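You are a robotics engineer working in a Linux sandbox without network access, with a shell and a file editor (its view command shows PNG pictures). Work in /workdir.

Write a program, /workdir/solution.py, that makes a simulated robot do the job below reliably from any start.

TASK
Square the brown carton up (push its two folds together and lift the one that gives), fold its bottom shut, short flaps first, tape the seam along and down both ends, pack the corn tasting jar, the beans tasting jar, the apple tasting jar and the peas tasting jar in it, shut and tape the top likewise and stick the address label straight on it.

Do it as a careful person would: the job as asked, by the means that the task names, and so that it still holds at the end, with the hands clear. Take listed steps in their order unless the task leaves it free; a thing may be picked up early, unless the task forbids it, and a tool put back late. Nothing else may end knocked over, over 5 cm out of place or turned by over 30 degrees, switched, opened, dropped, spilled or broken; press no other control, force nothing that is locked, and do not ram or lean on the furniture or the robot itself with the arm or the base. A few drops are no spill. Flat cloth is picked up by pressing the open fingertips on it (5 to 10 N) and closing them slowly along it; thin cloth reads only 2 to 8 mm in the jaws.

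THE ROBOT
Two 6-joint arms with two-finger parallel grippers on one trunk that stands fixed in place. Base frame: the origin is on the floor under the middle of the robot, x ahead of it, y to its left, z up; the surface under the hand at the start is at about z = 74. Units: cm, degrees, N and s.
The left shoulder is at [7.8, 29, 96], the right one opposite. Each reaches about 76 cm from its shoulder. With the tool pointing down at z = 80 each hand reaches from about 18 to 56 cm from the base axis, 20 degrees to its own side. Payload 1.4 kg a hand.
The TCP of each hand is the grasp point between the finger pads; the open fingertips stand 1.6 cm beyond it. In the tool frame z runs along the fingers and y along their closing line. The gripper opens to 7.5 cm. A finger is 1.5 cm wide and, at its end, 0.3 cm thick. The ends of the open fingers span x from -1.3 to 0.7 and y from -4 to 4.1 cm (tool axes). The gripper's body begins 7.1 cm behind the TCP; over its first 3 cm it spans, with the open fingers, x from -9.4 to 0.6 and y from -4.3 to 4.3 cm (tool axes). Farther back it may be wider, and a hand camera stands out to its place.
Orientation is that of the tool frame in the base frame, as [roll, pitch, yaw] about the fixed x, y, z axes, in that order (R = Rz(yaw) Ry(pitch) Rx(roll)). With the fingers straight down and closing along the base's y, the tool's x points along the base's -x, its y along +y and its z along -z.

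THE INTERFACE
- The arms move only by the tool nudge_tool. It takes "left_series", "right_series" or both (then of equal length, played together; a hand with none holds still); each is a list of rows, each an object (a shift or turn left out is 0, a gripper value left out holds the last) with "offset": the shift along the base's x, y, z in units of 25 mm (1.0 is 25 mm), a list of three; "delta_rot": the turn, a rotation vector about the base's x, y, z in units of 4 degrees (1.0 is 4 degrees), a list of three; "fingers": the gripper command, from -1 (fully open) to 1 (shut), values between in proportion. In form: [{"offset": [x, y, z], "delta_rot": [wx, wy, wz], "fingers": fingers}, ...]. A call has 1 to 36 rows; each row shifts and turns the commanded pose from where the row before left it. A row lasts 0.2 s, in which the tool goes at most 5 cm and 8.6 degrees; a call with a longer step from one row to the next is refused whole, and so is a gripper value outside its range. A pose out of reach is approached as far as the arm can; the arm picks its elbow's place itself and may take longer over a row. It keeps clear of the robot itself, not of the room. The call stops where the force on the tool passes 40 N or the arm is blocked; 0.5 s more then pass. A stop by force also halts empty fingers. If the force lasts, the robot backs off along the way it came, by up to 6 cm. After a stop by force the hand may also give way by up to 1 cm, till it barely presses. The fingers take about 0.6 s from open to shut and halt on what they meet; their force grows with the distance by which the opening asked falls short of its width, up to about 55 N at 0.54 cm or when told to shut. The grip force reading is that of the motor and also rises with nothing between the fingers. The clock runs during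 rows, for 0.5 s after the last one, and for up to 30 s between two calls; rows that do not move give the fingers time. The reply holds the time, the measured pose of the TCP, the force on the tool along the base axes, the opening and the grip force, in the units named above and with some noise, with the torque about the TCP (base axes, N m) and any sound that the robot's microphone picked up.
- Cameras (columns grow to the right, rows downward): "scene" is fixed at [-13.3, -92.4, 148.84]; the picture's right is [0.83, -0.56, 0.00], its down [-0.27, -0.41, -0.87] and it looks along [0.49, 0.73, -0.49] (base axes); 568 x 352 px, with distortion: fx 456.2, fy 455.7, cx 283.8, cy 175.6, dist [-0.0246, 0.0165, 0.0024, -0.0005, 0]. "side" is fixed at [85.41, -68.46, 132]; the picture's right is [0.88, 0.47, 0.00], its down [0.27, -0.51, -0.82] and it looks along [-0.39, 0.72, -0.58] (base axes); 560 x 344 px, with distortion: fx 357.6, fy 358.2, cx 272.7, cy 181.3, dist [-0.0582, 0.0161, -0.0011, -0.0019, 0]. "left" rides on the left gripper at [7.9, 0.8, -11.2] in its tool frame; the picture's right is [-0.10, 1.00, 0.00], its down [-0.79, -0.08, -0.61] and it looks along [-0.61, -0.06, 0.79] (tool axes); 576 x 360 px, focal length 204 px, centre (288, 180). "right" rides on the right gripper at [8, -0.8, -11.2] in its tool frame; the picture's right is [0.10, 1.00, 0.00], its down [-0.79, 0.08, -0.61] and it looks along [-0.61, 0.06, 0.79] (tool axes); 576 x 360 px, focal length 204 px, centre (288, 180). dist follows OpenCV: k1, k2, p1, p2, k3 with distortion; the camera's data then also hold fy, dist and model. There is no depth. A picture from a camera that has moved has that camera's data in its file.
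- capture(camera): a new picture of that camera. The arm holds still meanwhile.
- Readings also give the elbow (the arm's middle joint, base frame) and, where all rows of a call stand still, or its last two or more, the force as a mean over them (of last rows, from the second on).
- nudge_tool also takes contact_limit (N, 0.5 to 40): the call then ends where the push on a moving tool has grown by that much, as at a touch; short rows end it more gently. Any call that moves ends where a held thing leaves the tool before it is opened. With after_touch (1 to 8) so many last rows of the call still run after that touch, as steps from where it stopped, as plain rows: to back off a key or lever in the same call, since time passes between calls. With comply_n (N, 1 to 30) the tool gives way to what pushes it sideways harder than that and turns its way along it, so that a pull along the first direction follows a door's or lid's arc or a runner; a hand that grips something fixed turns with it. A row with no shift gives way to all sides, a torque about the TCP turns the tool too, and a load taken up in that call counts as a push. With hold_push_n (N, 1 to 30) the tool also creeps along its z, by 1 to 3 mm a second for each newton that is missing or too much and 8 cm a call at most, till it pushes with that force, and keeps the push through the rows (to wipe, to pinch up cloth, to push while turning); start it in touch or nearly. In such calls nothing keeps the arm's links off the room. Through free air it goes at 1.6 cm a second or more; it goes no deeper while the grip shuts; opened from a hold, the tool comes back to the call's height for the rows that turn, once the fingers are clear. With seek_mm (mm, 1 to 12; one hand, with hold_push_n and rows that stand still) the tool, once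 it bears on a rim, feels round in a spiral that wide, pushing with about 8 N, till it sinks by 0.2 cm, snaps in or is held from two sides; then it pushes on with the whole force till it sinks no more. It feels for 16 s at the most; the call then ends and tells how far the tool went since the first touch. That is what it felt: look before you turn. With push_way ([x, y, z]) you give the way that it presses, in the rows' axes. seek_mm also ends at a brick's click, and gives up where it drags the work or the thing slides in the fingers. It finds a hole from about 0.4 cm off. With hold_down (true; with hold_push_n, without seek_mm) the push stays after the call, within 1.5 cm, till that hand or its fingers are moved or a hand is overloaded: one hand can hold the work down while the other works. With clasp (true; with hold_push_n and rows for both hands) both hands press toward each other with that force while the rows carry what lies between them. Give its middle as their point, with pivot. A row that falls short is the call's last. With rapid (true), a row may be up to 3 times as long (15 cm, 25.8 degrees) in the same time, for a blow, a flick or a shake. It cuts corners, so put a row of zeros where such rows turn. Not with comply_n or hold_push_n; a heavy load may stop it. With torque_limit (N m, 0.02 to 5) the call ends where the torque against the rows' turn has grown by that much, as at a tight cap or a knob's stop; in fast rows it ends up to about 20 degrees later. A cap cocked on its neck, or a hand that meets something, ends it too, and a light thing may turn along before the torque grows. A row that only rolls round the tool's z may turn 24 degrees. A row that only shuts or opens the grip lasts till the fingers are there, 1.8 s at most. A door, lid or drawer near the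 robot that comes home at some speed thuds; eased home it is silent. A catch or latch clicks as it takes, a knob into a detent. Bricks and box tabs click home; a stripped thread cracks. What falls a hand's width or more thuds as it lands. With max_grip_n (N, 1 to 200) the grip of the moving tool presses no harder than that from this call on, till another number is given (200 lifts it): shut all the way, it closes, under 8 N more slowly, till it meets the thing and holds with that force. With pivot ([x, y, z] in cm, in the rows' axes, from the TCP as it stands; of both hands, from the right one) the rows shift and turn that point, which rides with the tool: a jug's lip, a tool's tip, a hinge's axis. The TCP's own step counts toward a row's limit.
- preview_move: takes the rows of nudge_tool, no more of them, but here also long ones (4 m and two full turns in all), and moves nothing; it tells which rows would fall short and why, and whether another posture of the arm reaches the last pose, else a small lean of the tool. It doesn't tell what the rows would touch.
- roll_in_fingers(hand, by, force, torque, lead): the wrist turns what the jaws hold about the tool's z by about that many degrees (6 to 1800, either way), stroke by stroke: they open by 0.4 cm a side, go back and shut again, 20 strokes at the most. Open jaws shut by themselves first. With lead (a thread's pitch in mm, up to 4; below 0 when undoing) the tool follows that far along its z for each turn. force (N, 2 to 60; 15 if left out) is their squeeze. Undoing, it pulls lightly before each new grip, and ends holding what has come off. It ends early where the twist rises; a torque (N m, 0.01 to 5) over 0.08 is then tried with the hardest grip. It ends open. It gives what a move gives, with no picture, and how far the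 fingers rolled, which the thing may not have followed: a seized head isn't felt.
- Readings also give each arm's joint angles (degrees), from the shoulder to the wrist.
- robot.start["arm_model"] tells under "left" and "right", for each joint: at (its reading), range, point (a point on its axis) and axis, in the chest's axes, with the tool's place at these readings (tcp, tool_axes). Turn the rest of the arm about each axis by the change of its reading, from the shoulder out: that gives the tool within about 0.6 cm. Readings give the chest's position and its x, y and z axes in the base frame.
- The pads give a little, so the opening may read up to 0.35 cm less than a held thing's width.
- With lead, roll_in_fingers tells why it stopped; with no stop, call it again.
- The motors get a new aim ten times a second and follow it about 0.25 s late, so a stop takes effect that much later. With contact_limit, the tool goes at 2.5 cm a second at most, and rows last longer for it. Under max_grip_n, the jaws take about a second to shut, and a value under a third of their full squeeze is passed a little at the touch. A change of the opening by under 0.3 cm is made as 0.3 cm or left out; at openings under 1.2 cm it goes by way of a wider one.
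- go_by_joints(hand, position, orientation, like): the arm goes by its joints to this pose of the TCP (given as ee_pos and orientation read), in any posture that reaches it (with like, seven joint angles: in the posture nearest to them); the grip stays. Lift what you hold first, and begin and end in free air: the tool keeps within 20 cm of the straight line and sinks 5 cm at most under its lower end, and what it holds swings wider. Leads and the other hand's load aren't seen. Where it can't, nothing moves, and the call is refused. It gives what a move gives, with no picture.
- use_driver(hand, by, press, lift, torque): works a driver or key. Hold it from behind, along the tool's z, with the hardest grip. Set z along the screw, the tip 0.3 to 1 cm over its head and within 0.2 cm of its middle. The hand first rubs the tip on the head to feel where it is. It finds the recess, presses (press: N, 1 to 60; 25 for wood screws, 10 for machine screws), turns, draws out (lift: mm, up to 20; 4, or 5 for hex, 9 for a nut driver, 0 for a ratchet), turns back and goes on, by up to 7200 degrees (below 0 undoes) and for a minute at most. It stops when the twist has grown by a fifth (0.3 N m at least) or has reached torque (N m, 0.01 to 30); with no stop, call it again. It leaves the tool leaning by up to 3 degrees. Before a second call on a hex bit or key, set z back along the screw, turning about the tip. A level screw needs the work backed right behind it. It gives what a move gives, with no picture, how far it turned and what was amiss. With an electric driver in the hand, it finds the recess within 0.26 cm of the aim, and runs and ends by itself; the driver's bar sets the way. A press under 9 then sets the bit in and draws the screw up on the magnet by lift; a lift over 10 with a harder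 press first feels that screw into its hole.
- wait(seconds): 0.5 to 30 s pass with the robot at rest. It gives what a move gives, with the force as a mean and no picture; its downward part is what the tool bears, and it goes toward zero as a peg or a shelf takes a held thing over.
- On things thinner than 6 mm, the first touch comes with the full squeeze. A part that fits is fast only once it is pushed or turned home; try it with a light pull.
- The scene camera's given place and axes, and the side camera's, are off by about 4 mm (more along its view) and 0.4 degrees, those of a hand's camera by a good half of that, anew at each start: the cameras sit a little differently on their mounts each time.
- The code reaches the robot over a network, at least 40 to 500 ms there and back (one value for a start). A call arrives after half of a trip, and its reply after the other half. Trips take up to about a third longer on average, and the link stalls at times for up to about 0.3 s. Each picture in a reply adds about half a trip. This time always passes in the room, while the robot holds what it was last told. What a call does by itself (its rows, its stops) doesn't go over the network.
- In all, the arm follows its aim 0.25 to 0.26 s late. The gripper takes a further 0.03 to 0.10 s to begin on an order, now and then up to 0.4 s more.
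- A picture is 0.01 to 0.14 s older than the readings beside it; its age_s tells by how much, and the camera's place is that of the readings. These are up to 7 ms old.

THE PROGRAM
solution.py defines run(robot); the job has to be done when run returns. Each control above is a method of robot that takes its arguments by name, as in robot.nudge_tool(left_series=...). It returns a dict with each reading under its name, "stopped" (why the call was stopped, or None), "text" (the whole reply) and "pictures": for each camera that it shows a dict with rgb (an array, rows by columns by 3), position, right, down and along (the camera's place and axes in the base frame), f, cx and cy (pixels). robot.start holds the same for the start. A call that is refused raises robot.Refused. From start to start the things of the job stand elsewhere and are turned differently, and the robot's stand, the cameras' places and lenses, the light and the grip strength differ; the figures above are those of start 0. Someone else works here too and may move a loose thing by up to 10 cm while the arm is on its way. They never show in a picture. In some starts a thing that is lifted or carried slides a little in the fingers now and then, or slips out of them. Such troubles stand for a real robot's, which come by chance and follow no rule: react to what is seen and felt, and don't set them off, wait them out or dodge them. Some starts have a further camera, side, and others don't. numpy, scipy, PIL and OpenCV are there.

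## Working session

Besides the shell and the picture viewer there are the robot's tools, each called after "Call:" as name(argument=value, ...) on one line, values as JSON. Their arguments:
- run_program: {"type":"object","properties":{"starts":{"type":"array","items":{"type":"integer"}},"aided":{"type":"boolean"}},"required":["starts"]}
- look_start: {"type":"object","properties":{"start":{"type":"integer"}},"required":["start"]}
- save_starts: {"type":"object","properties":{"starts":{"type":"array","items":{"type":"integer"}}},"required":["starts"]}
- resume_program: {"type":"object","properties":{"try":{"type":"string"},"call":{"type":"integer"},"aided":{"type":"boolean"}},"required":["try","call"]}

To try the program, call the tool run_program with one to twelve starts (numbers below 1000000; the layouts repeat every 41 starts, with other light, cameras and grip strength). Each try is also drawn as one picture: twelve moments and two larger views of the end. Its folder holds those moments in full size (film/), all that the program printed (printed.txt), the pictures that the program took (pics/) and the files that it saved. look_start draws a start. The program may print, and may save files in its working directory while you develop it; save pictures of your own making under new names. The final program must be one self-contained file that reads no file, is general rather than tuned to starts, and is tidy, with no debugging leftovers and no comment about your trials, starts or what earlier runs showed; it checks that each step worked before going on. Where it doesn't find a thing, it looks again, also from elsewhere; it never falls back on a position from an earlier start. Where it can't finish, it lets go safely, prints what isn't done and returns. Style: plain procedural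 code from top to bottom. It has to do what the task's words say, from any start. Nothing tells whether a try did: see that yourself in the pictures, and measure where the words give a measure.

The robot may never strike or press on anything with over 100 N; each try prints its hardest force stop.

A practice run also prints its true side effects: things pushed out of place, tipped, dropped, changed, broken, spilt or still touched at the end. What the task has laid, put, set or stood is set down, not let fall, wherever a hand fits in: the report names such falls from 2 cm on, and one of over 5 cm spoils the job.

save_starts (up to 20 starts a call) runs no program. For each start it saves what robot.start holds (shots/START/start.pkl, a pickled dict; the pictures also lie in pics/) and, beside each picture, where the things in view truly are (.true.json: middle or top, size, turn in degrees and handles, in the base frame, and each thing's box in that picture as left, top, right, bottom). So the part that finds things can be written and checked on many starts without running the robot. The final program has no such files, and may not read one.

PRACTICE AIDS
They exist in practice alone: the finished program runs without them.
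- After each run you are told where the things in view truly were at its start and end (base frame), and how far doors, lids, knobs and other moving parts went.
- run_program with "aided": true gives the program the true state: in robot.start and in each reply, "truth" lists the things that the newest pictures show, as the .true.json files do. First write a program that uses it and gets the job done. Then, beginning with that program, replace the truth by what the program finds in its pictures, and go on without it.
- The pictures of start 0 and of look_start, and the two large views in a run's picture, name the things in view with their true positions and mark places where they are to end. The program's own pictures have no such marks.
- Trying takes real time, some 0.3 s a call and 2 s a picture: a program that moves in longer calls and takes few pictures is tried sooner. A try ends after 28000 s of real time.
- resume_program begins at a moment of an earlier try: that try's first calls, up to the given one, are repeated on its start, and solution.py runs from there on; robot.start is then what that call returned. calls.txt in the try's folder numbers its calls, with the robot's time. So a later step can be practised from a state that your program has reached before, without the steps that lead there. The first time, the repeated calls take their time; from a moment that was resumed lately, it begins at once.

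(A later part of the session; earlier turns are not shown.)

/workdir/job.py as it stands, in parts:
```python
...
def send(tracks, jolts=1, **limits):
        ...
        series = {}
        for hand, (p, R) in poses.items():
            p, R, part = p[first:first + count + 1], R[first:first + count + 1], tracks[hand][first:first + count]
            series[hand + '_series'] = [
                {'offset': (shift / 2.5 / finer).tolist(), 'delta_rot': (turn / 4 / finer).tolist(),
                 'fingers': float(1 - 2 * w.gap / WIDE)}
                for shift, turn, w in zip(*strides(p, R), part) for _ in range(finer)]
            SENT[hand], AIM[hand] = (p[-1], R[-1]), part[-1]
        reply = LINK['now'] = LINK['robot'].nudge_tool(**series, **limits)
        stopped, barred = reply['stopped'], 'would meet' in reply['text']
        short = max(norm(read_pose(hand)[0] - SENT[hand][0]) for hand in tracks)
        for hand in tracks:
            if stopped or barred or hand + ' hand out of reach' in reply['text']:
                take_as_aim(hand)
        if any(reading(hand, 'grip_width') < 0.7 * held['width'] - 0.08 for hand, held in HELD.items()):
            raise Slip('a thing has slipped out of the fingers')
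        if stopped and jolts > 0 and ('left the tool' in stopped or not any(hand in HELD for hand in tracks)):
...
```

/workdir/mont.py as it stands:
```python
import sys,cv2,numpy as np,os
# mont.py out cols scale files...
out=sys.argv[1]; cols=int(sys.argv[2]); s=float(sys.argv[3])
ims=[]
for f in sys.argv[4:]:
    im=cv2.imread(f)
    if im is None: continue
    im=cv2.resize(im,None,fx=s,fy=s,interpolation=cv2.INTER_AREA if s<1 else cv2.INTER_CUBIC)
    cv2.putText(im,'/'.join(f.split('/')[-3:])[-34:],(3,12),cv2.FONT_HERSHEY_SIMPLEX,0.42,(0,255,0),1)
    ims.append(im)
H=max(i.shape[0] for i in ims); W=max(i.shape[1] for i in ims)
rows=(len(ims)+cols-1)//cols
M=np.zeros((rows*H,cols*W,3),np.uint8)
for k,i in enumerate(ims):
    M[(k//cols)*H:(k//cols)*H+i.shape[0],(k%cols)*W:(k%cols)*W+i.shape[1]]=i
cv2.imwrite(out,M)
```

Call:
run_program(starts=[265,266,267,268,269,270,271,272,273,274])

```text
start 265: the program ran to its end; ended at 1441 s after 698 calls; force stops 0; side effects: none; picture: runs/174_start265/film.png
truly, at the start (base frame, cm): brown carton middle [38.2, -24.7, 74.2], turned -99.0 degrees; corn tasting jar middle [27.3, 8.1, 77.9], turned 7.0 degrees; brown carton inside top [34.2, -24.1, 81.1], turned -99.0 degrees; beans tasting jar middle [36.3, 9.2, 77.9], turned 7.0 degrees; apple tasting jar middle [26.3, 16.6, 77.9], turned 7.0 degrees; peas tasting jar middle [35.2, 17.8, 77.9], turned 7.0 degrees; address label middle [47.4, -0.9, 81.5], turned -83.0 degrees; brown carton left bottom flap middle [31.1, -20.7, 74.8], turned to 0.0 degrees (shut 90.0, open 0.0); brown carton front bottom flap middle [30.3, -23.4, 74.2], turned to 0.0 degrees (shut 90.0, open 0.0); brown carton left wall middle [38.6, -22.0, 74.8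], turned to 2.0 degrees (shut 90.0, open 0.0); brown carton left top flap middle [46.1, -23.3, 74.8], turned to 0.0 degrees (shut 90.0, open 0.0); tasting jar board middle [31.3, 12.9, 74.4], turned 7.0 degrees; brown carton front top flap middle [46.1, -26.0, 74.2], turned to 0.0 degrees (shut 90.0, open 0.0); label feeder middle [50.7, -0.5, 77.7], turned -83.0 degrees; brown carton back bottom flap middle [28.0, -36.7, 75.0], turned to 0.0 degrees (shut 90.0, open 0.0); brown carton back wall middle [35.9, -38.0, 75.0], turned to 178.0 degrees (shut 90.0, open 0.0)
truly, at the end (base frame, cm): brown carton middle [48.6, -26.4, 78.7], turned 179.0 degrees; address label middle [48.5, -16.3, 83.5], turned -91.0 degrees; brown carton right top flap middle [42.5, -19.4, 82.9], turned to 90.0 degrees (shut 90.0, open 0.0); tasting jar board middle [31.3, 12.9, 74.4], turned 7.0 degrees; brown carton front top flap middle [48.7, -23.0, 83.3], turned to 90.2 degrees (shut 90.0, open 0.0); brown carton right wall middle [39.1, -19.3, 78.7], turned to 89.9 degrees (shut 90.0, open 0.0); red tape gun middle [35.0, -59.3, 76.9], turned -12.0 degrees; black hose plug middle [54.4, 23.6, 75.6], turned 30.0 degrees; yellow hose plug middle [54.8, 27.3, 75.6], turned -19.0 degrees; black hose plug middle [54.0, 19.8, 75.6], turned -43.0 degrees; brown carton back top flap middle [48.8, -16.0, 83.3], turned to 90.3 degrees (shut 90.0, open 0.0); yellow hose plug middle [55.2, 31.1, 75.6], turned 7.0 degrees; brown carton left top flap middle [55.0, -19.6, 82.9], turned to 90.0 degrees (shut 90.0, open 0.0); brown carton back wall middle [48.9, -12.6, 78.7], turned to 90.1 degrees (shut 90.0, open 0.0); brown carton left wall middle [58.4, -19.7, 78.7], turned to 89.9 degrees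 (shut 90.0, open 0.0); label feeder middle [50.8, -0.5, 77.7], turned -83.0 degrees
truly, parts that move: brown carton left bottom flap turns from 90 (shut) to 0 (open) degrees: 0 at the start, 0 to 104.4 on the way, 89.6 at the end; brown carton front bottom flap turns from 90 (shut) to 0 (open) degrees: 0 at the start, 0 to 90.4 on the way, 90 at the end; brown carton left wall turns from 90 (shut) to 0 (open) degrees: 2 at the start, 2 to 135 on the way, 89.9 at the end; brown carton left top flap turns from 90 (shut) to 0 (open) degrees: 0 at the start, 0 to 105.7 on the way, 90 at the end; brown carton front top flap turns from 90 (shut) to 0 (open) degrees: 0 at the start, -4 to 90.4 on the way, 90.2 at the end; brown carton back bottom flap turns from 90 (shut) to 0 (open) degrees: 0 at the start, -22.7 to 90.4 on the way, 90 at the end; brown carton back wall turns from 90 (shut) to 0 (open) degrees: 178 at the start, 45 to 178 on the way, 90.1 at the end; brown carton right bottom flap turns from 90 (shut) to 0 (open) degrees: -0 at the start, -0.6 to 98.4 on the way, 89.6 at the end

start 266: the program ran to its end; ended at 1380 s after 670 calls; force stops 0; side effects: none; picture: runs/174_start266/film.png
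truly, at the start (base frame, cm): brown carton middle [48.2, -19.7, 74.2], turned -60.0 degrees; corn tasting jar middle [46.1, 13.4, 77.9], turned -99.0 degrees; brown carton inside top [44.8, -21.6, 81.1], turned -60.0 degrees; beans tasting jar middle [44.7, 4.5, 77.9], turned -99.0 degrees; apple tasting jar middle [54.6, 12.1, 77.9], turned -99.0 degrees; peas tasting jar middle [53.2, 3.2, 77.9], turned -99.0 degrees; address label middle [64.9, 4.7, 81.5], turned -81.0 degrees; brown carton left bottom flap middle [40.2, -21.0, 74.8], turned to 0.0 degrees (shut 90.0, open 0.0); brown carton front bottom flap middle [41.2, -23.6, 74.2], turned to 0.0 degrees (shut 90.0, open 0.0); brown carton left wall middle [46.8, -17.3, 74.8], turned to 2.0 degrees (shut 90.0, open 0.0); brown carton left top flap middle [53.5, -13.5, 74.8], turned to 0.0 degrees (shut 90.0, open 0.0); tasting jar board middle [49.6, 8.3, 74.4], turned -99.0 degrees; brown carton back bottom flap middle [47.9, -35.4, 75.0], turned to 0.0 degrees (shut 90.0, open 0.0); brown carton front top flap middle [55.2, -15.7, 74.2], turned to 0.0 degrees (shut 90.0, open 0.0); brown carton back wall middle [54.9, -31.4, 75.0], turned to 178.0 degrees (shut 90.0, open 0.0); brown carton right bottom flap middle [49.6, -37.6, 74.4], turned to -0.0 degrees (shut 90.0, open 0.0)
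truly, at the end (base frame, cm): brown carton middle [48.3, -20.2, 78.7], turned -174.0 degrees; address label middle [47.4, -9.7, 83.5], turned -84.0 degrees; brown carton right top flap middle [41.3, -14.0, 82.9], turned to 89.9 degrees (shut 90.0, open 0.0); brown carton front top flap middle [47.9, -16.8, 83.3], turned to 90.2 degrees (shut 90.0, open 0.0); brown carton right wall middle [37.9, -14.4, 78.7], turned to 89.8 degrees (shut 90.0, open 0.0); tasting jar board middle [49.6, 8.3, 74.4], turned -99.0 degrees; brown carton back top flap middle [47.1, -9.9, 83.3], turned to 90.3 degrees (shut 90.0, open 0.0); red tape gun middle [54.6, -54.5, 76.9], turned -31.0 degrees; brown carton left top flap middle [53.7, -12.7, 82.9], turned to 89.9 degrees (shut 90.0, open 0.0); brown carton back wall middle [46.7, -6.4, 78.7], turned to 90.2 degrees (shut 90.0, open 0.0); brown carton left wall middle [57.1, -12.3, 78.7], turned to 89.8 degrees (shut 90.0, open 0.0); black hose plug middle [68.1, 25.3, 75.6], turned 34.0 degrees; yellow hose plug middle [68.2, 29.1, 75.6], turned -16.0 degrees; black hose plug middle [67.9, 21.5, 75.6], turned -39.0 degrees; yellow hose plug middle [68.4, 32.9, 75.6], turned 11.0 degrees
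truly, parts that move: brown carton left bottom flap turns from 90 (shut) to 0 (open) degrees: 0 at the start, 0 to 108.6 on the way, 89.7 at the end; brown carton front bottom flap turns from 90 (shut) to 0 (open) degrees: 0 at the start, -1.1 to 90.4 on the way, 90 at the end; brown carton left wall turns from 90 (shut) to 0 (open) degrees: 2 at the start, 2 to 135 on the way, 89.8 at the end; brown carton left top flap turns from 90 (shut) to 0 (open) degrees: 0 at the start, 0 to 105.7 on the way, 89.9 at the end; brown carton back bottom flap turns from 90 (shut) to 0 (open) degrees: 0 at the start, -19.4 to 90.4 on the way, 90 at the end; brown carton front top flap turns from 90 (shut) to 0 (open) degrees: 0 at the start, -2.3 to 90.4 on the way, 90.2 at the end; brown carton back wall turns from 90 (shut) to 0 (open) degrees: 178 at the start, 45 to 178 on the way, 90.2 at the end; brown carton right bottom flap turns from 90 (shut) to 0 (open) degrees: -0 at the start, -0 to 100.5 on the way, 89.6 at the end

start 267: the program ran to its end; ended at 1153 s after 626 calls; force stops 0; side effects: none; picture: runs/174_start267/film.png
truly, at the start (base frame, cm): corn tasting jar middle [35.7, 5.9, 77.9], turned -99.0 degrees; brown carton inside top [44.8, -22.8, 81.1], turned -123.0 degrees; beans tasting jar middle [34.4, -3.0, 77.9], turned -99.0 degrees; apple tasting jar middle [44.2, 4.6, 77.9], turned -99.0 degrees; peas tasting jar middle [42.9, -4.3, 77.9], turned -99.0 degrees; address label middle [54.8, 2.1, 81.5], turned -86.0 degrees; tasting jar board middle [39.3, 0.8, 74.4], turned -99.0 degrees; brown carton back bottom flap middle [34.1, -31.9, 75.0], turned to 0.0 degrees (shut 90.0, open 0.0); brown carton right bottom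 flap middle [32.9, -34.5, 74.4], turned to -0.0 degrees (shut 90.0, open 0.0); brown carton front bottom flap middle [41.4, -20.6, 74.2], turned to 0.0 degrees (shut 90.0, open 0.0); brown carton left bottom flap middle [43.3, -18.5, 74.8], turned to 0.0 degrees (shut 90.0, open 0.0); brown carton back wall middle [40.8, -36.3, 75.0], turned to 178.0 degrees (shut 90.0, open 0.0); brown carton right wall middle [39.3, -38.6, 74.4], turned to 2.0 degrees (shut 90.0, open 0.0); brown carton left wall middle [49.7, -22.7, 74.8], turned to 2.0 degrees (shut 90.0, open 0.0); brown carton back top flap middle [47.5, -40.7, 75.0], turned to 0.0 degrees (shut 90.0, open 0.0); brown carton right top flap middle [45.7, -42.8, 74.4], turned to -0.0 degrees (shut 90.0, open 0.0)
truly, at the end (base frame, cm): brown carton middle [49.1, -12.2, 78.7], turned 0.0 degrees; address label middle [49.3, -15.5, 83.5], turned -92.0 degrees; brown carton left top flap middle [42.9, -19.1, 82.9], turned to 90.0 degrees (shut 90.0, open 0.0); brown carton back top flap middle [49.2, -22.6, 83.3], turned to 90.3 degrees (shut 90.0, open 0.0); brown carton back wall middle [49.2, -26.0, 78.7], turned to 90.1 degrees (shut 90.0, open 0.0); brown carton left wall middle [39.5, -19.2, 78.7], turned to 89.9 degrees (shut 90.0, open 0.0); brown carton front top flap middle [49.1, -15.6, 83.3], turned to 90.3 degrees (shut 90.0, open 0.0); red tape gun middle [47.4, -58.4, 76.9], turned 3.0 degrees; brown carton right top flap middle [55.4, -19.1, 82.9], turned to 90.0 degrees (shut 90.0, open 0.0); tasting jar board middle [39.3, 0.9, 74.4], turned -99.0 degrees; brown carton right wall middle [58.8, -19.1, 78.7], turned to 89.9 degrees (shut 90.0, open 0.0); black hose plug middle [61.8, 23.1,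 75.6], turned 31.0 degrees; yellow hose plug middle [62.1, 26.9, 75.6], turned -18.0 degrees; black hose plug middle [61.5, 19.3, 75.6], turned -42.0 degrees; yellow hose plug middle [62.5, 30.6, 75.6], turned 8.0 degrees; label feeder middle [58.1, 2.3, 77.7], turned -86.0 degrees
truly, parts that move: brown carton back bottom flap turns from 90 (shut) to 0 (open) degrees: 0 at the start, -23.5 to 90.4 on the way, 90 at the end; brown carton right bottom flap turns from 90 (shut) to 0 (open) degrees: -0 at the start, -0 to 109.2 on the way, 89.7 at the end; brown carton front bottom flap turns from 90 (shut) to 0 (open) degrees: 0 at the start, -3.3 to 90.4 on the way, 90 at the end; brown carton left bottom flap turns from 90 (shut) to 0 (open) degrees: 0 at the start, 0 to 99.4 on the way, 89.6 at the end; brown carton back wall turns from 90 (shut) to 0 (open) degrees: 178 at the start, 45 to 178 on the way, 90.1 at the end; brown carton right wall turns from 90 (shut) to 0 (open) degrees: 2 at the start, 2 to 135 on the way, 89.9 at the end; brown carton left wall turns from 90 (shut) to 0 (open) degrees: 2 at the start, 2 to 135 on the way, 89.9 at the end; brown carton back top flap turns from 90 (shut) to 0 (open) degrees: 0 at the start, -6.9 to 90.4 on the way, 90.3 at the end

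start 268: the program ran to its end; ended at 1231 s after 647 calls; force stops 0; side effects: none; picture: runs/174_start268/film.png
truly, at the start (base frame, cm): brown carton middle [45.0, -7.7, 74.2], turned -80.0 degrees; corn tasting jar middle [29.9, 19.3, 77.9], turned -94.0 degrees; brown carton inside top [41.1, -8.4, 81.1], turned -80.0 degrees; beans tasting jar middle [29.3, 10.3, 77.9], turned -94.0 degrees; apple tasting jar middle [38.4, 18.8, 77.9], turned -94.0 degrees; peas tasting jar middle [37.9, 9.8, 77.9], turned -94.0 degrees; address label middle [47.7, 14.5, 81.5], turned -87.0 degrees; tasting jar board middle [33.9, 14.6, 74.4], turned -94.0 degrees; brown carton left bottom flap middle [37.0, -6.3, 74.8], turned to 0.0 degrees (shut 90.0, open 0.0); brown carton front bottom flap middle [37.1, -9.1, 74.2], turned to 0.0 degrees (shut 90.0, open 0.0); label feeder middle [51.0, 14.7, 77.7], turned -87.0 degrees; brown carton back bottom flap middle [39.4, -22.4, 75.0], turned to 0.0 degrees (shut 90.0, open 0.0); brown carton left wall middle [44.5, -5.0, 74.8], turned to 2.0 degrees (shut 90.0, open 0.0); brown carton right bottom flap middle [40.3, -25.0, 74.4], turned to -0.0 degrees (shut 90.0, open 0.0); brown carton back wall middle [47.3, -21.0, 75.0], turned to 178.0 degrees (shut 90.0, open 0.0); brown carton right wall middle [47.8, -23.7, 74.4], turned to 2.0 degrees (shut 90.0, open 0.0)
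truly, at the end (base frame, cm): brown carton middle [46.7, -15.0, 78.7], turned -166.0 degrees; address label middle [43.9, -5.0, 83.5], turned -76.0 degrees; red tape gun middle [39.5, -46.2, 76.9], turned 13.0 degrees; tasting jar board middle [33.9, 14.6, 74.4], turned -94.0 degrees; label feeder middle [51.0, 14.7, 77.7], turned -87.0 degrees; black hose plug middle [57.1, 30.0, 75.6], turned -40.0 degrees; black hose plug middle [57.3, 33.8, 75.6], turned 32.0 degrees; brown carton right top flap middle [38.9, -9.8, 82.9], turned to 90.0 degrees (shut 90.0, open 0.0); yellow hose plug middle [57.6, 37.5, 75.6], turned -17.0 degrees; brown carton front top flap middle [45.8, -11.7, 83.3], turned to 90.3 degrees (shut 90.0, open 0.0); brown carton right wall middle [35.6, -10.7, 78.7], turned to 89.8 degrees (shut 90.0, open 0.0); brown carton back wall middle [43.2, -1.6, 78.7], turned to 90.2 degrees (shut 90.0, open 0.0); yellow hose plug middle [57.8, 41.3, 75.6], turned 9.0 degrees; brown carton back top flap middle [44.1, -4.9, 83.3], turned to 90.3 degrees (shut 90.0, open 0.0); green hose plug middle [50.8, -64.4, 75.6], turned 10.0 degrees; brown carton left top flap middle [51.0, -6.7, 82.9], turned to 90.0 degrees (shut 90.0, open 0.0)
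truly, parts that move: brown carton left bottom flap turns from 90 (shut) to 0 (open) degrees: 0 at the start, 0 to 107.4 on the way, 89.7 at the end; brown carton front bottom flap turns from 90 (shut) to 0 (open) degrees: 0 at the start, 0 to 90.4 on the way, 90 at the end; brown carton back bottom flap turns from 90 (shut) to 0 (open) degrees: 0 at the start, -20.8 to 90.4 on the way, 90 at the end; brown carton left wall turns from 90 (shut) to 0 (open) degrees: 2 at the start, 2 to 135 on the way, 89.8 at the end; brown carton right bottom flap turns from 90 (shut) to 0 (open) degrees: -0 at the start, -0 to 99.8 on the way, 89.7 at the end; brown carton back wall turns from 90 (shut) to 0 (open) degrees: 178 at the start, 45 to 178 on the way, 90.2 at the end; brown carton right wall turns from 90 (shut) to 0 (open) degrees: 2 at the start, 2 to 135 on the way, 89.8 at the end; brown carton right top flap turns from 90 (shut) to 0 (open) degrees: -0 at the start, -15.2 to 100.1 on the way, 90 at the end

start 269: the program ran to its end; ended at 1128 s after 681 calls; force stops 0; side effects: none; picture: runs/174_start269/film.png
truly, at the start (base frame, cm): brown carton middle [45.6, -16.5, 74.2], turned -77.0 degrees; corn tasting jar middle [34.9, 21.3, 77.9], turned -83.0 degrees; brown carton inside top [41.8, -17.4, 81.1], turned -77.0 degrees; beans tasting jar middle [36.0, 12.4, 77.9], turned -83.0 degrees; apple tasting jar middle [43.5, 22.3, 77.9], turned -83.0 degrees; peas tasting jar middle [44.5, 13.4, 77.9], turned -83.0 degrees; address label middle [55.9, 11.5, 81.5], turned -114.0 degrees; brown carton left bottom flap middle [37.6, -15.5, 74.8], turned to 0.0 degrees (shut 90.0, open 0.0); brown carton front bottom flap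 middle [37.8, -18.3, 74.2], turned to 0.0 degrees (shut 90.0, open 0.0); tasting jar board middle [39.7, 17.4, 74.4], turned -83.0 degrees; brown carton left wall middle [45.0, -13.8, 74.8], turned to 2.0 degrees (shut 90.0, open 0.0); brown carton left top flap middle [52.4, -12.1, 74.8], turned to 0.0 degrees (shut 90.0, open 0.0); brown carton back bottom flap middle [40.9, -31.4, 75.0], turned to 0.0 degrees (shut 90.0, open 0.0); brown carton front top flap middle [53.4, -14.7, 74.2], turned to 0.0 degrees (shut 90.0, open 0.0); brown carton back wall middle [48.7, -29.6, 75.0], turned to 178.0 degrees (shut 90.0, open 0.0); label feeder middle [58.9, 10.2, 77.7], turned -114.0 degrees
truly, at the end (base frame, cm): brown carton middle [45.7, -14.6, 78.7], turned -166.0 degrees; address label middle [43.6, -4.2, 83.5], turned -77.0 degrees; tasting jar board middle [39.7, 17.4, 74.4], turned -83.0 degrees; red tape gun middle [38.8, -53.2, 76.9], turned -6.0 degrees; brown carton right top flap middle [38.0, -9.4, 82.9], turned to 90.0 degrees (shut 90.0, open 0.0); brown carton front top flap middle [44.9, -11.3, 83.3], turned to 90.3 degrees (shut 90.0, open 0.0); brown carton right wall middle [34.7, -10.2, 78.7], turned to 89.9 degrees (shut 90.0, open 0.0); brown carton back wall middle [42.4, -1.2, 78.7], turned to 90.1 degrees (shut 90.0, open 0.0); black hose plug middle [59.4, 25.5, 75.6], turned -42.0 degrees; black hose plug middle [59.8, 29.3, 75.6], turned 31.0 degrees; brown carton back top flap middle [43.3, -4.5, 83.3], turned to 90.3 degrees (shut 90.0, open 0.0); yellow hose plug middle [60.1, 33.1, 75.6], turned -19.0 degrees; yellow hose plug middle [60.5, 36.9, 75.6], turned 8.0 degrees; label feeder middle [58.9, 10.2, 77.7], turned -114.0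 degrees; brown carton left top flap middle [50.2, -6.4, 82.9], turned to 90.0 degrees (shut 90.0, open 0.0); green hose plug middle [50.8, -68.7, 75.6], turned 9.0 degrees
truly, parts that move: brown carton left bottom flap turns from 90 (shut) to 0 (open) degrees: 0 at the start, 0 to 108.2 on the way, 89.7 at the end; brown carton front bottom flap turns from 90 (shut) to 0 (open) degrees: 0 at the start, -1.7 to 90.4 on the way, 90 at the end; brown carton left wall turns from 90 (shut) to 0 (open) degrees: 2 at the start, 2 to 135 on the way, 89.9 at the end; brown carton left top flap turns from 90 (shut) to 0 (open) degrees: 0 at the start, -0.6 to 105.6 on the way, 90 at the end; brown carton back bottom flap turns from 90 (shut) to 0 (open) degrees: 0 at the start, -19.7 to 90.4 on the way, 90 at the end; brown carton front top flap turns from 90 (shut) to 0 (open) degrees: 0 at the start, -2.1 to 90.4 on the way, 90.3 at the end; brown carton back wall turns from 90 (shut) to 0 (open) degrees: 178 at the start, 45 to 178 on the way, 90.1 at the end; brown carton right wall turns from 90 (shut) to 0 (open) degrees: 2 at the start, 2 to 135 on the way, 89.9 at the end

start 270: the program ran to its end; ended at 1170 s after 660 calls; force stops 0; side effects: none; picture: runs/174_start270/film.png
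truly, at the start (base frame, cm): brown carton middle [44.7, -12.2, 74.2], turned -49.0 degrees; corn tasting jar middle [44.8, 17.5, 77.9], turned -175.0 degrees; brown carton inside top [41.7, -14.8, 81.1], turned -49.0 degrees; beans tasting jar middle [35.9, 16.8, 77.9], turned -175.0 degrees; apple tasting jar middle [45.5, 8.9, 77.9], turned -175.0 degrees; peas tasting jar middle [36.6, 8.2, 77.9], turned -175.0 degrees; address label middle [57.3, 14.5, 81.5], turned -74.0 degrees; brown carton left bottom flap middle [37.1, -15.1, 74.8], turned to 0.0 degrees (shut 90.0, open 0.0); brown carton left wall middle [42.9, -10.1, 74.8], turned to 2.0 degrees (shut 90.0, open 0.0); brown carton front bottom flap middle [38.6, -17.4, 74.2], turned to 0.0 degrees (shut 90.0, open 0.0); tasting jar board middle [40.7, 12.8, 74.4], turned -175.0 degrees; brown carton left top flap middle [48.6, -5.1, 74.8], turned to 0.0 degrees (shut 90.0, open 0.0); brown carton front top flap middle [50.7, -6.9, 74.2], turned to 0.0 degrees (shut 90.0, open 0.0); brown carton back bottom flap middle [47.5, -27.6, 75.0], turned to 0.0 degrees (shut 90.0, open 0.0); brown carton back wall middle [53.5, -22.3, 75.0], turned to 178.0 degrees (shut 90.0, open 0.0); brown carton right bottom flap middle [49.6, -29.4, 74.4], turned to -0.0 degrees (shut 90.0, open 0.0)
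truly, at the end (base frame, cm): brown carton middle [46.5, -15.2, 78.7], turned -166.0 degrees; address label middle [44.4, -4.7, 83.5], turned -78.0 degrees; tasting jar board middle [40.7, 12.8, 74.4], turned -175.0 degrees; brown carton right top flap middle [38.7, -10.0, 82.9], turned to 89.9 degrees (shut 90.0, open 0.0); red tape gun middle [55.2, -46.7, 76.9], turned -3.0 degrees; brown carton front top flap middle [45.6, -11.9, 83.3], turned to 90.2 degrees (shut 90.0, open 0.0); brown carton right wall middle [35.4, -10.8, 78.7], turned to 89.8 degrees (shut 90.0, open 0.0); black hose plug middle [59.8, 29.6, 75.6], turned -31.0 degrees; black hose plug middle [59.4, 33.3, 75.6], turned 42.0 degrees; brown carton back wall middle [43.2, -1.7, 78.7], turned to 90.2 degrees (shut 90.0, open 0.0); yellow hose plug middle [59.0, 37.1, 75.6], turned -8.0 degrees; label feeder middle [60.4, 15.5, 77.7], turned -74.0 degrees; yellow hose plug middle [58.6, 40.9, 75.6], turned 19.0 degrees; brown carton back top flap middle [44.0, -5.1, 83.3], turned to 90.3 degrees (shut 90.0, open 0.0); brown carton left top flap middle [50.9, -7.0, 82.9], turned to 89.9 degrees (shut 90.0, open 0.0); black hose middle [69.9, 32.5, 75.3]
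truly, parts that move: brown carton left bottom flap turns from 90 (shut) to 0 (open) degrees: 0 at the start, 0 to 107.1 on the way, 89.7 at the end; brown carton left wall turns from 90 (shut) to 0 (open) degrees: 2 at the start, 2 to 135 on the way, 89.8 at the end; brown carton front bottom flap turns from 90 (shut) to 0 (open) degrees: 0 at the start, -0.6 to 90.4 on the way, 90 at the end; brown carton left top flap turns from 90 (shut) to 0 (open) degrees: 0 at the start, 0 to 105.7 on the way, 89.9 at the end; brown carton front top flap turns from 90 (shut) to 0 (open) degrees: 0 at the start, -13.2 to 90.4 on the way, 90.2 at the end; brown carton back bottom flap turns from 90 (shut) to 0 (open) degrees: 0 at the start, -19.2 to 90.4 on the way, 90 at the end; brown carton back wall turns from 90 (shut) to 0 (open) degrees: 178 at the start, 45 to 178 on the way, 90.2 at the end; brown carton right bottom flap turns from 90 (shut) to 0 (open) degrees: -0 at the start, -0 to 101.1 on the way, 89.7 at the end

start 271: the program ran to its end; ended at 1409 s after 690 calls; force stops 0; side effects: none; picture: runs/174_start271/film.png
truly, at the start (base frame, cm): brown carton middle [48.6, -11.1, 74.2], turned -67.0 degrees; corn tasting jar middle [42.7, 20.5, 77.9], turned -169.0 degrees; brown carton inside top [44.9, -12.7, 81.1], turned -67.0 degrees; beans tasting jar middle [33.9, 18.8, 77.9], turned -169.0 degrees; apple tasting jar middle [44.4, 12.1, 77.9], turned -169.0 degrees; peas tasting jar middle [35.6, 10.3, 77.9], turned -169.0 degrees; address label middle [57.6, 15.1, 81.5], turned -68.0 degrees; brown carton left bottom flap middle [40.5, -11.6, 74.8], turned to 0.0 degrees (shut 90.0, open 0.0); brown carton front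 bottom flap middle [41.2, -14.3, 74.2], turned to 0.0 degrees (shut 90.0, open 0.0); brown carton left wall middle [47.5, -8.6, 74.8], turned to 2.0 degrees (shut 90.0, open 0.0); tasting jar board middle [39.1, 15.4, 74.4], turned -169.0 degrees; brown carton left top flap middle [54.4, -5.6, 74.8], turned to 0.0 degrees (shut 90.0, open 0.0); brown carton back bottom flap middle [46.6, -26.7, 75.0], turned to 0.0 degrees (shut 90.0, open 0.0); brown carton front top flap middle [55.9, -7.9, 74.2], turned to 0.0 degrees (shut 90.0, open 0.0); brown carton back wall middle [53.9, -23.5, 75.0], turned to 178.0 degrees (shut 90.0, open 0.0); brown carton right bottom flap middle [48.0, -29.1, 74.4], turned to -0.0 degrees (shut 90.0, open 0.0)
truly, at the end (base frame, cm): brown carton middle [46.8, -13.8, 78.7], turned -162.0 degrees; address label middle [43.4, -4.0, 83.5], turned -71.0 degrees; tasting jar board middle [39.1, 15.4, 74.4], turned -169.0 degrees; red tape gun middle [53.8, -43.7, 76.9], turned -10.0 degrees; black hose plug middle [57.7, 32.2, 75.6], turned -31.0 degrees; black hose plug middle [57.4, 36.0, 75.6], turned 41.0 degrees; brown carton right top flap middle [38.7, -9.1, 82.9], turned to 89.9 degrees (shut 90.0, open 0.0); brown carton right wall middle [35.4, -10.1, 78.7], turned to 89.8 degrees (shut 90.0, open 0.0); yellow hose plug middle [57.0, 39.8, 75.6], turned -8.0 degrees; brown carton back wall middle [42.5, -0.6, 78.7], turned to 90.2 degrees (shut 90.0, open 0.0); brown carton front top flap middle [45.7, -10.5, 83.3], turned to 90.2 degrees (shut 90.0, open 0.0); brown carton back top flap middle [43.6, -3.9, 83.3], turned to 90.3 degrees (shut 90.0, open 0.0); label feeder middle [60.7, 16.3, 77.7], turned -68.0 degrees; short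 hose board middle [68.6, 38.9, 74.4], turned -85.0 degrees
truly, parts that move: brown carton left bottom flap turns from 90 (shut) to 0 (open) degrees: 0 at the start, 0 to 107.8 on the way, 89.7 at the end; brown carton front bottom flap turns from 90 (shut) to 0 (open) degrees: 0 at the start, -0.8 to 90.4 on the way, 90 at the end; brown carton left wall turns from 90 (shut) to 0 (open) degrees: 2 at the start, 2 to 135 on the way, 89.8 at the end; brown carton left top flap turns from 90 (shut) to 0 (open) degrees: 0 at the start, 0 to 105.7 on the way, 89.9 at the end; brown carton back bottom flap turns from 90 (shut) to 0 (open) degrees: 0 at the start, -18.9 to 90.4 on the way, 90 at the end; brown carton front top flap turns from 90 (shut) to 0 (open) degrees: 0 at the start, -12.9 to 90.4 on the way, 90.2 at the end; brown carton back wall turns from 90 (shut) to 0 (open) degrees: 178 at the start, 45 to 178 on the way, 90.2 at the end; brown carton right bottom flap turns from 90 (shut) to 0 (open) degrees: -0 at the start, -0 to 98.6 on the way, 89.7 at the end

start 272: the program ran to its end; ended at 1183 s after 689 calls; force stops 0; side effects: none; picture: runs/174_start272/film.png
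truly, at the start (base frame, cm): brown carton middle [48.9, -7.8, 74.2], turned -117.0 degrees; corn tasting jar middle [43.7, 29.7, 77.9], turned -171.0 degrees; brown carton inside top [45.4, -6.0, 81.1], turned -117.0 degrees; beans tasting jar middle [34.9, 28.3, 77.9], turned -171.0 degrees; apple tasting jar middle [45.1, 21.2, 77.9], turned -171.0 degrees; peas tasting jar middle [36.2, 19.8, 77.9], turned -171.0 degrees; address label middle [56.7, 23.0, 81.5], turned -101.0 degrees; tasting jar board middle [40.0, 24.8, 74.4], turned -171.0 degrees; brown carton back bottom flap middle [35.7, -16.3, 75.0], turned to 0.0 degrees (shut 90.0, open 0.0); brown carton front bottom flap middle [41.8, -4.2, 74.2], turned to 0.0 degrees (shut 90.0, open 0.0); brown carton right bottom flap middle [34.8, -18.9, 74.4], turned to -0.0 degrees (shut 90.0, open 0.0); brown carton left bottom flap middle [43.3, -1.9, 74.8], turned to 0.0 degrees (shut 90.0, open 0.0); brown carton back wall middle [42.9, -19.9, 75.0], turned to 178.0 degrees (shut 90.0, open 0.0); label feeder middle [59.9, 22.3, 77.7], turned -101.0 degrees; black hose plug middle [57.2, 35.6, 75.6], turned -33.0 degrees; brown carton left wall middle [50.2, -5.3, 74.8], turned to 2.0 degrees (shut 90.0, open 0.0)
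truly, at the end (base frame, cm): brown carton middle [46.9, -14.4, 78.7], turned -163.0 degrees; address label middle [44.5, -4.3, 83.5], turned -74.0 degrees; tasting jar board middle [40.0, 24.8, 74.4], turned -171.0 degrees; red tape gun middle [48.3, -42.9, 76.9], turned -10.0 degrees; black hose plug middle [57.2, 35.6, 75.6], turned -33.0 degrees; label feeder middle [59.9, 22.3, 77.7], turned -101.0 degrees; brown carton right top flap middle [38.8, -9.6, 82.9], turned to 90.0 degrees (shut 90.0, open 0.0); black hose plug middle [57.0, 39.4, 75.6], turned 39.0 degrees; brown carton right wall middle [35.5, -10.6, 78.7], turned to 89.8 degrees (shut 90.0, open 0.0); brown carton back wall middle [42.7, -1.1, 78.7], turned to 90.2 degrees (shut 90.0, open 0.0); brown carton front top flap middle [45.8, -11.1, 83.3], turned to 90.3 degrees (shut 90.0, open 0.0); yellow hose plug middle [56.8, 43.2, 75.6], turned -10.0 degrees; brown carton back top flap middle [43.7, -4.4, 83.3], turned to 90.3 degrees (shut 90.0, open 0.0); yellow hose plug middle [56.6, 47.0, 75.6], turned 16.0 degrees; brown carton left top flap middle [50.7, -5.9, 82.9], turned to 90.0 degrees (shut 90.0, open 0.0); black hose middle [67.5, 38.1, 75.3]
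truly, parts that move: brown carton back bottom flap turns from 90 (shut) to 0 (open) degrees: 0 at the start, -10.4 to 90.4 on the way, 90 at the end; brown carton front bottom flap turns from 90 (shut) to 0 (open) degrees: 0 at the start, -1.2 to 90.4 on the way, 90 at the end; brown carton right bottom flap turns from 90 (shut) to 0 (open) degrees: -0 at the start, -0 to 99.6 on the way, 89.6 at the end; brown carton left bottom flap turns from 90 (shut) to 0 (open) degrees: 0 at the start, 0 to 105.1 on the way, 89.7 at the end; brown carton back wall turns from 90 (shut) to 0 (open) degrees: 178 at the start, 45 to 178 on the way, 90.2 at the end; brown carton left wall turns from 90 (shut) to 0 (open) degrees: 2 at the start, 2 to 135 on the way, 89.8 at the end; brown carton back top flap turns from 90 (shut) to 0 (open) degrees: 0 at the start, -1.5 to 90.4 on the way, 90.3 at the end; brown carton left top flap turns from 90 (shut) to 0 (open) degrees: 0 at the start, 0 to 105.7 on the way, 90 at the end

start 273: the program ran to its end; ended at 795 s after 451 calls; force stops 0; side effects: none; picture: runs/174_start273/film.png
truly, at the start (base frame, cm): corn tasting jar middle [40.3, 25.3, 77.9], turned -180.0 degrees; brown carton inside top [40.7, -11.7, 81.1], turned -109.0 degrees; beans tasting jar middle [31.3, 25.2, 77.9], turned -180.0 degrees; apple tasting jar middle [40.4, 16.7, 77.9], turned -180.0 degrees; peas tasting jar middle [31.4, 16.6, 77.9], turned -180.0 degrees; address label middle [52.4, 11.5, 81.5], turned -105.0 degrees; brown carton left bottom flap middle [38.2, -7.9, 74.8], turned to 0.0 degrees (shut 90.0, open 0.0); brown carton front bottom flap middle [36.9, -10.3, 74.2], turned to 0.0 degrees (shut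 90.0, open 0.0); tasting jar board middle [35.8, 21.0, 74.4], turned -180.0 degrees; brown carton back bottom flap middle [32.4, -23.1, 75.0], turned to 0.0 degrees (shut 90.0, open 0.0); brown carton left wall middle [45.4, -10.4, 74.8], turned to 2.0 degrees (shut 90.0, open 0.0); brown carton right bottom flap middle [31.9, -25.8, 74.4], turned to -0.0 degrees (shut 90.0, open 0.0); brown carton back wall middle [40.0, -25.7, 75.0], turned to 178.0 degrees (shut 90.0, open 0.0); brown carton right wall middle [39.0, -28.4, 74.4], turned to 2.0 degrees (shut 90.0, open 0.0); brown carton left top flap middle [52.6, -12.9, 74.8], turned to 0.0 degrees (shut 90.0, open 0.0); brown carton front top flap middle [52.0, -15.7, 74.2], turned to 0.0 degrees (shut 90.0, open 0.0)
truly, at the end (base frame, cm): brown carton middle [46.1, -23.3, 78.7], turned -175.0 degrees; corn tasting jar middle [49.1, -13.1, 77.8], turned -48.0 degrees; brown carton inside top [45.5, -16.4, 74.8], turned -175.0 degrees; beans tasting jar middle [41.6, -13.4, 77.8], turned -105.0 degrees; apple tasting jar middle [43.4, 10.7, 77.0], turned -152.0 degrees; peas tasting jar middle [31.4, 16.6, 77.9], turned -180.0 degrees; address label middle [52.4, 11.5, 81.5], turned -105.0 degrees; brown carton front top flap middle [46.1, -23.1, 86.7], turned to 3.8 degrees (shut 90.0, open 0.0); tasting jar board middle [35.8, 21.0, 74.4], turned -180.0 degrees; brown carton right top flap middle [35.7, -17.3, 86.4], turned to -3.4 degrees (shut 90.0, open 0.0); red tape gun middle [45.2, -50.4, 76.9], turned 2.0 degrees; brown carton right wall middle [35.9, -17.2, 78.7], turned to 89.8 degrees (shut 90.0, open 0.0); black hose plug middle [55.0, 29.7, 75.6], turned 38.0 degrees; black hose plug middle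 [55.1, 25.9, 75.6], turned -34.0 degrees; yellow hose plug middle [54.8, 33.5, 75.6], turned -11.0 degrees; brown carton right bottom flap middle [39.3, -16.9, 74.6], turned to 89.9 degrees (shut 90.0, open 0.0)
truly, parts that move: brown carton left bottom flap turns from 90 (shut) to 0 (open) degrees: 0 at the start, 0 to 110.1 on the way, 89.9 at the end; brown carton front bottom flap turns from 90 (shut) to 0 (open) degrees: 0 at the start, 0 to 90.4 on the way, 90.2 at the end; brown carton back bottom flap turns from 90 (shut) to 0 (open) degrees: 0 at the start, -9.4 to 90.4 on the way, 90.2 at the end; brown carton left wall turns from 90 (shut) to 0 (open) degrees: 2 at the start, 2 to 135 on the way, 89.8 at the end; brown carton right bottom flap turns from 90 (shut) to 0 (open) degrees: -0 at the start, -0 to 100.8 on the way, 89.9 at the end; brown carton back wall turns from 90 (shut) to 0 (open) degrees: 178 at the start, 45 to 178 on the way, 90.2 at the end; brown carton right wall turns from 90 (shut) to 0 (open) degrees: 2 at the start, 2 to 135 on the way, 89.8 at the end; brown carton left top flap turns from 90 (shut) to 0 (open) degrees: 0 at the start, 0 to 0.8 on the way, 0.6 at the end
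Stopped: the jar is lost from sight. Not done: packing jar 3, packing jar 4, folding the top, taping the top, sticking the label on.

start 274: the program ran to its end; ended at 1338 s after 685 calls; force stops 0; side effects: none; picture: runs/174_start274/film.png
truly, at the start (base frame, cm): brown carton middle [42.3, -15.0, 74.2], turned -103.0 degrees; corn tasting jar middle [42.4, 22.1, 77.9], turned 168.0 degrees; brown carton inside top [38.4, -14.1, 81.1], turned -103.0 degrees; beans tasting jar middle [33.6, 24.0, 77.9], turned 168.0 degrees; apple tasting jar middle [40.5, 13.7, 77.9], turned 168.0 degrees; peas tasting jar middle [31.7, 15.6, 77.9], turned 168.0 degrees; address label middle [53.0, 6.2, 81.5], turned -121.0 degrees; brown carton left bottom flap middle [35.5, -10.6, 74.8], turned to 0.0 degrees (shut 90.0, open 0.0); tasting jar board middle [37.0, 18.9, 74.4], turned 168.0 degrees; brown carton front bottom flap middle [34.5, -13.2, 74.2], turned to 0.0 degrees (shut 90.0, open 0.0); brown carton left wall middle [42.9, -12.3, 74.8], turned to 2.0 degrees (shut 90.0, open 0.0); brown carton back bottom flap middle [31.4, -26.3, 75.0], turned to 0.0 degrees (shut 90.0, open 0.0); brown carton left top flap middle [50.3, -14.1, 74.8], turned to 0.0 degrees (shut 90.0, open 0.0); brown carton back wall middle [39.2, -28.2, 75.0], turned to 178.0 degrees (shut 90.0, open 0.0); brown carton right bottom flap middle [31.2, -29.1, 74.4], turned to -0.0 degrees (shut 90.0, open 0.0); brown carton front top flap middle [50.1, -16.8, 74.2], turned to 0.0 degrees (shut 90.0, open 0.0)
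truly, at the end (base frame, cm): brown carton middle [48.7, -21.3, 78.7], turned -171.0 degrees; address label middle [47.3, -11.2, 83.5], turned -80.0 degrees; tasting jar board middle [37.0, 18.9, 74.4], turned 168.0 degrees; red tape gun middle [38.3, -53.0, 76.9], turned 8.0 degrees; brown carton right top flap middle [41.4, -15.5, 82.9], turned to 89.9 degrees (shut 90.0, open 0.0); brown carton front top flap middle [48.1, -17.9, 83.3], turned to 90.2 degrees (shut 90.0, open 0.0); brown carton right wall middle [38.0, -16.1, 78.7], turned to 89.9 degrees (shut 90.0, open 0.0); black hose plug middle [58.4, 26.2, 75.6], turned 30.0 degrees; black hose plug middle [57.9, 22.4, 75.6], turned -43.0 degrees; yellow hose plug middle [58.8, 30.0, 75.6], turned -20.0 degrees; brown carton back top flap middle [46.9, -11.1, 83.3], turned to 90.3 degrees (shut 90.0, open 0.0); yellow hose plug middle [59.2, 33.8, 75.6], turned 7.0 degrees; brown carton left top flap middle [53.7, -13.5, 82.9], turned to 89.9 degrees (shut 90.0, open 0.0); label feeder middle [55.8, 4.5, 77.7], turned -121.0 degrees; brown carton back wall middle [46.4, -7.7, 78.7], turned to 90.1 degrees (shut 90.0, open 0.0); brown carton left wall middle [57.1, -12.9, 78.7], turned to 89.9 degrees (shut 90.0, open 0.0)
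truly, parts that move: brown carton left bottom flap turns from 90 (shut) to 0 (open) degrees: 0 at the start, 0 to 103.9 on the way, 89.6 at the end; brown carton front bottom flap turns from 90 (shut) to 0 (open) degrees: 0 at the start, 0 to 90.4 on the way, 90 at the end; brown carton left wall turns from 90 (shut) to 0 (open) degrees: 2 at the start, 2 to 135 on the way, 89.9 at the end; brown carton back bottom flap turns from 90 (shut) to 0 (open) degrees: 0 at the start, -21.9 to 90.4 on the way, 90 at the end; brown carton left top flap turns from 90 (shut) to 0 (open) degrees: 0 at the start, 0 to 100.6 on the way, 89.9 at the end; brown carton back wall turns from 90 (shut) to 0 (open) degrees: 178 at the start, 45 to 178 on the way, 90.1 at the end; brown carton right bottom flap turns from 90 (shut) to 0 (open) degrees: -0 at the start, -0 to 97.3 on the way, 89.7 at the end; brown carton front top flap turns from 90 (shut) to 0 (open) degrees: 0 at the start, -2.7 to 90.4 on the way, 90.2 at the end
```

```bash
cd /workdir && cat tmp/u7.py && ./py tmp/u7.py 174; cp tmp/a.png tmp/ends174.png; ls runs/174_start273/pics/*.png | sort -t/ -k4 -n | tail -24 | xargs -n1 basename | tr '\n' ' '; tail -52 runs/174_start273/calls.txt | tr '\n' ';' | sed 's/nudge_tool/n/g'; ./py mont.py tmp/b.png 4 0.65 $(ls runs/174_start273/pics/*.png | sort -t/ -k4 -n | tail -16)
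```

```text
import cv2,glob,sys,numpy as np
ims=[]
for d in sorted(glob.glob('runs/%s_start*'%sys.argv[1])):
    P=sorted(glob.glob(d+'/pics/*.png'),key=lambda f:int(f.split('/')[-1].split('_')[0]))
    h=[p for p in P if 'left' in p or 'right' in p][-1]; s=[p for p in P if 'scene' in p][-1]
    a=cv2.resize(cv2.imread(h),(400,250)); b=cv2.resize(cv2.imread(s)[120:330,170:400],(274,250)); im=np.hstack([a,b]); cv2.putText(im,d[-3:],(4,20),0,.7,(0,255,0),2); ims.append(im)
ims+=[ims[0]*0]*(-len(ims)%3); cv2.imwrite('tmp/a.png',cv2.resize(np.vstack([np.hstack(ims[k:k+3]) for k in range(0,len(ims),3)]),None,fx=.85,fy=.85))
426_right.png 430_left.png 431_right.png 432_scene.png 433_side.png 440_right.png 441_scene.png 442_side.png 445_left.png 449_left.png 455_left.png 457_left.png 459_left.png 460_left.png 462_left.png 464_left.png 466_left.png 468_left.png 470_left.png 472_left.png 475_left.png 477_left.png 479_left.png 481_left.png 400 725.9 s n;401 727.7 s n;402 730.0 s n;403 731.4 s n;404 734.9 s n;405 735.1 s capture;406 735.5 s capture;407 735.8 s capture;408 739.7 s n;409 741.3 s n;410 741.5 s capture;411 742.7 s n;412 744.5 s n;413 746.2 s n;414 746.5 s capture;415 748.7 s n;416 750.7 s n;417 751.3 s n;418 752.2 s n;419 753.8 s n;420 754.0 s capture;421 756.3 s n;422 756.5 s capture;423 758.6 s n;424 758.8 s capture;425 759.2 s capture;426 760.9 s n;427 761.1 s capture;428 763.2 s n;429 763.4 s capture;430 765.6 s n;431 765.8 s capture;432 768.7 s n;433 768.9 s capture;434 770.8 s n;435 771.0 s capture;436 773.5 s n;437 773.7 s capture;438 775.8 s n;439 776.0 s capture;440 779.7 s n;441 779.9 s capture;442 781.9 s n;443 782.1 s capture;444 786.3 s n;445 786.5 s capture;446 787.6 s n;447 788.9 s n;448 791.1 s n;449 792.0 s n;450 793.6 s n;451 794.5 s n;
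```

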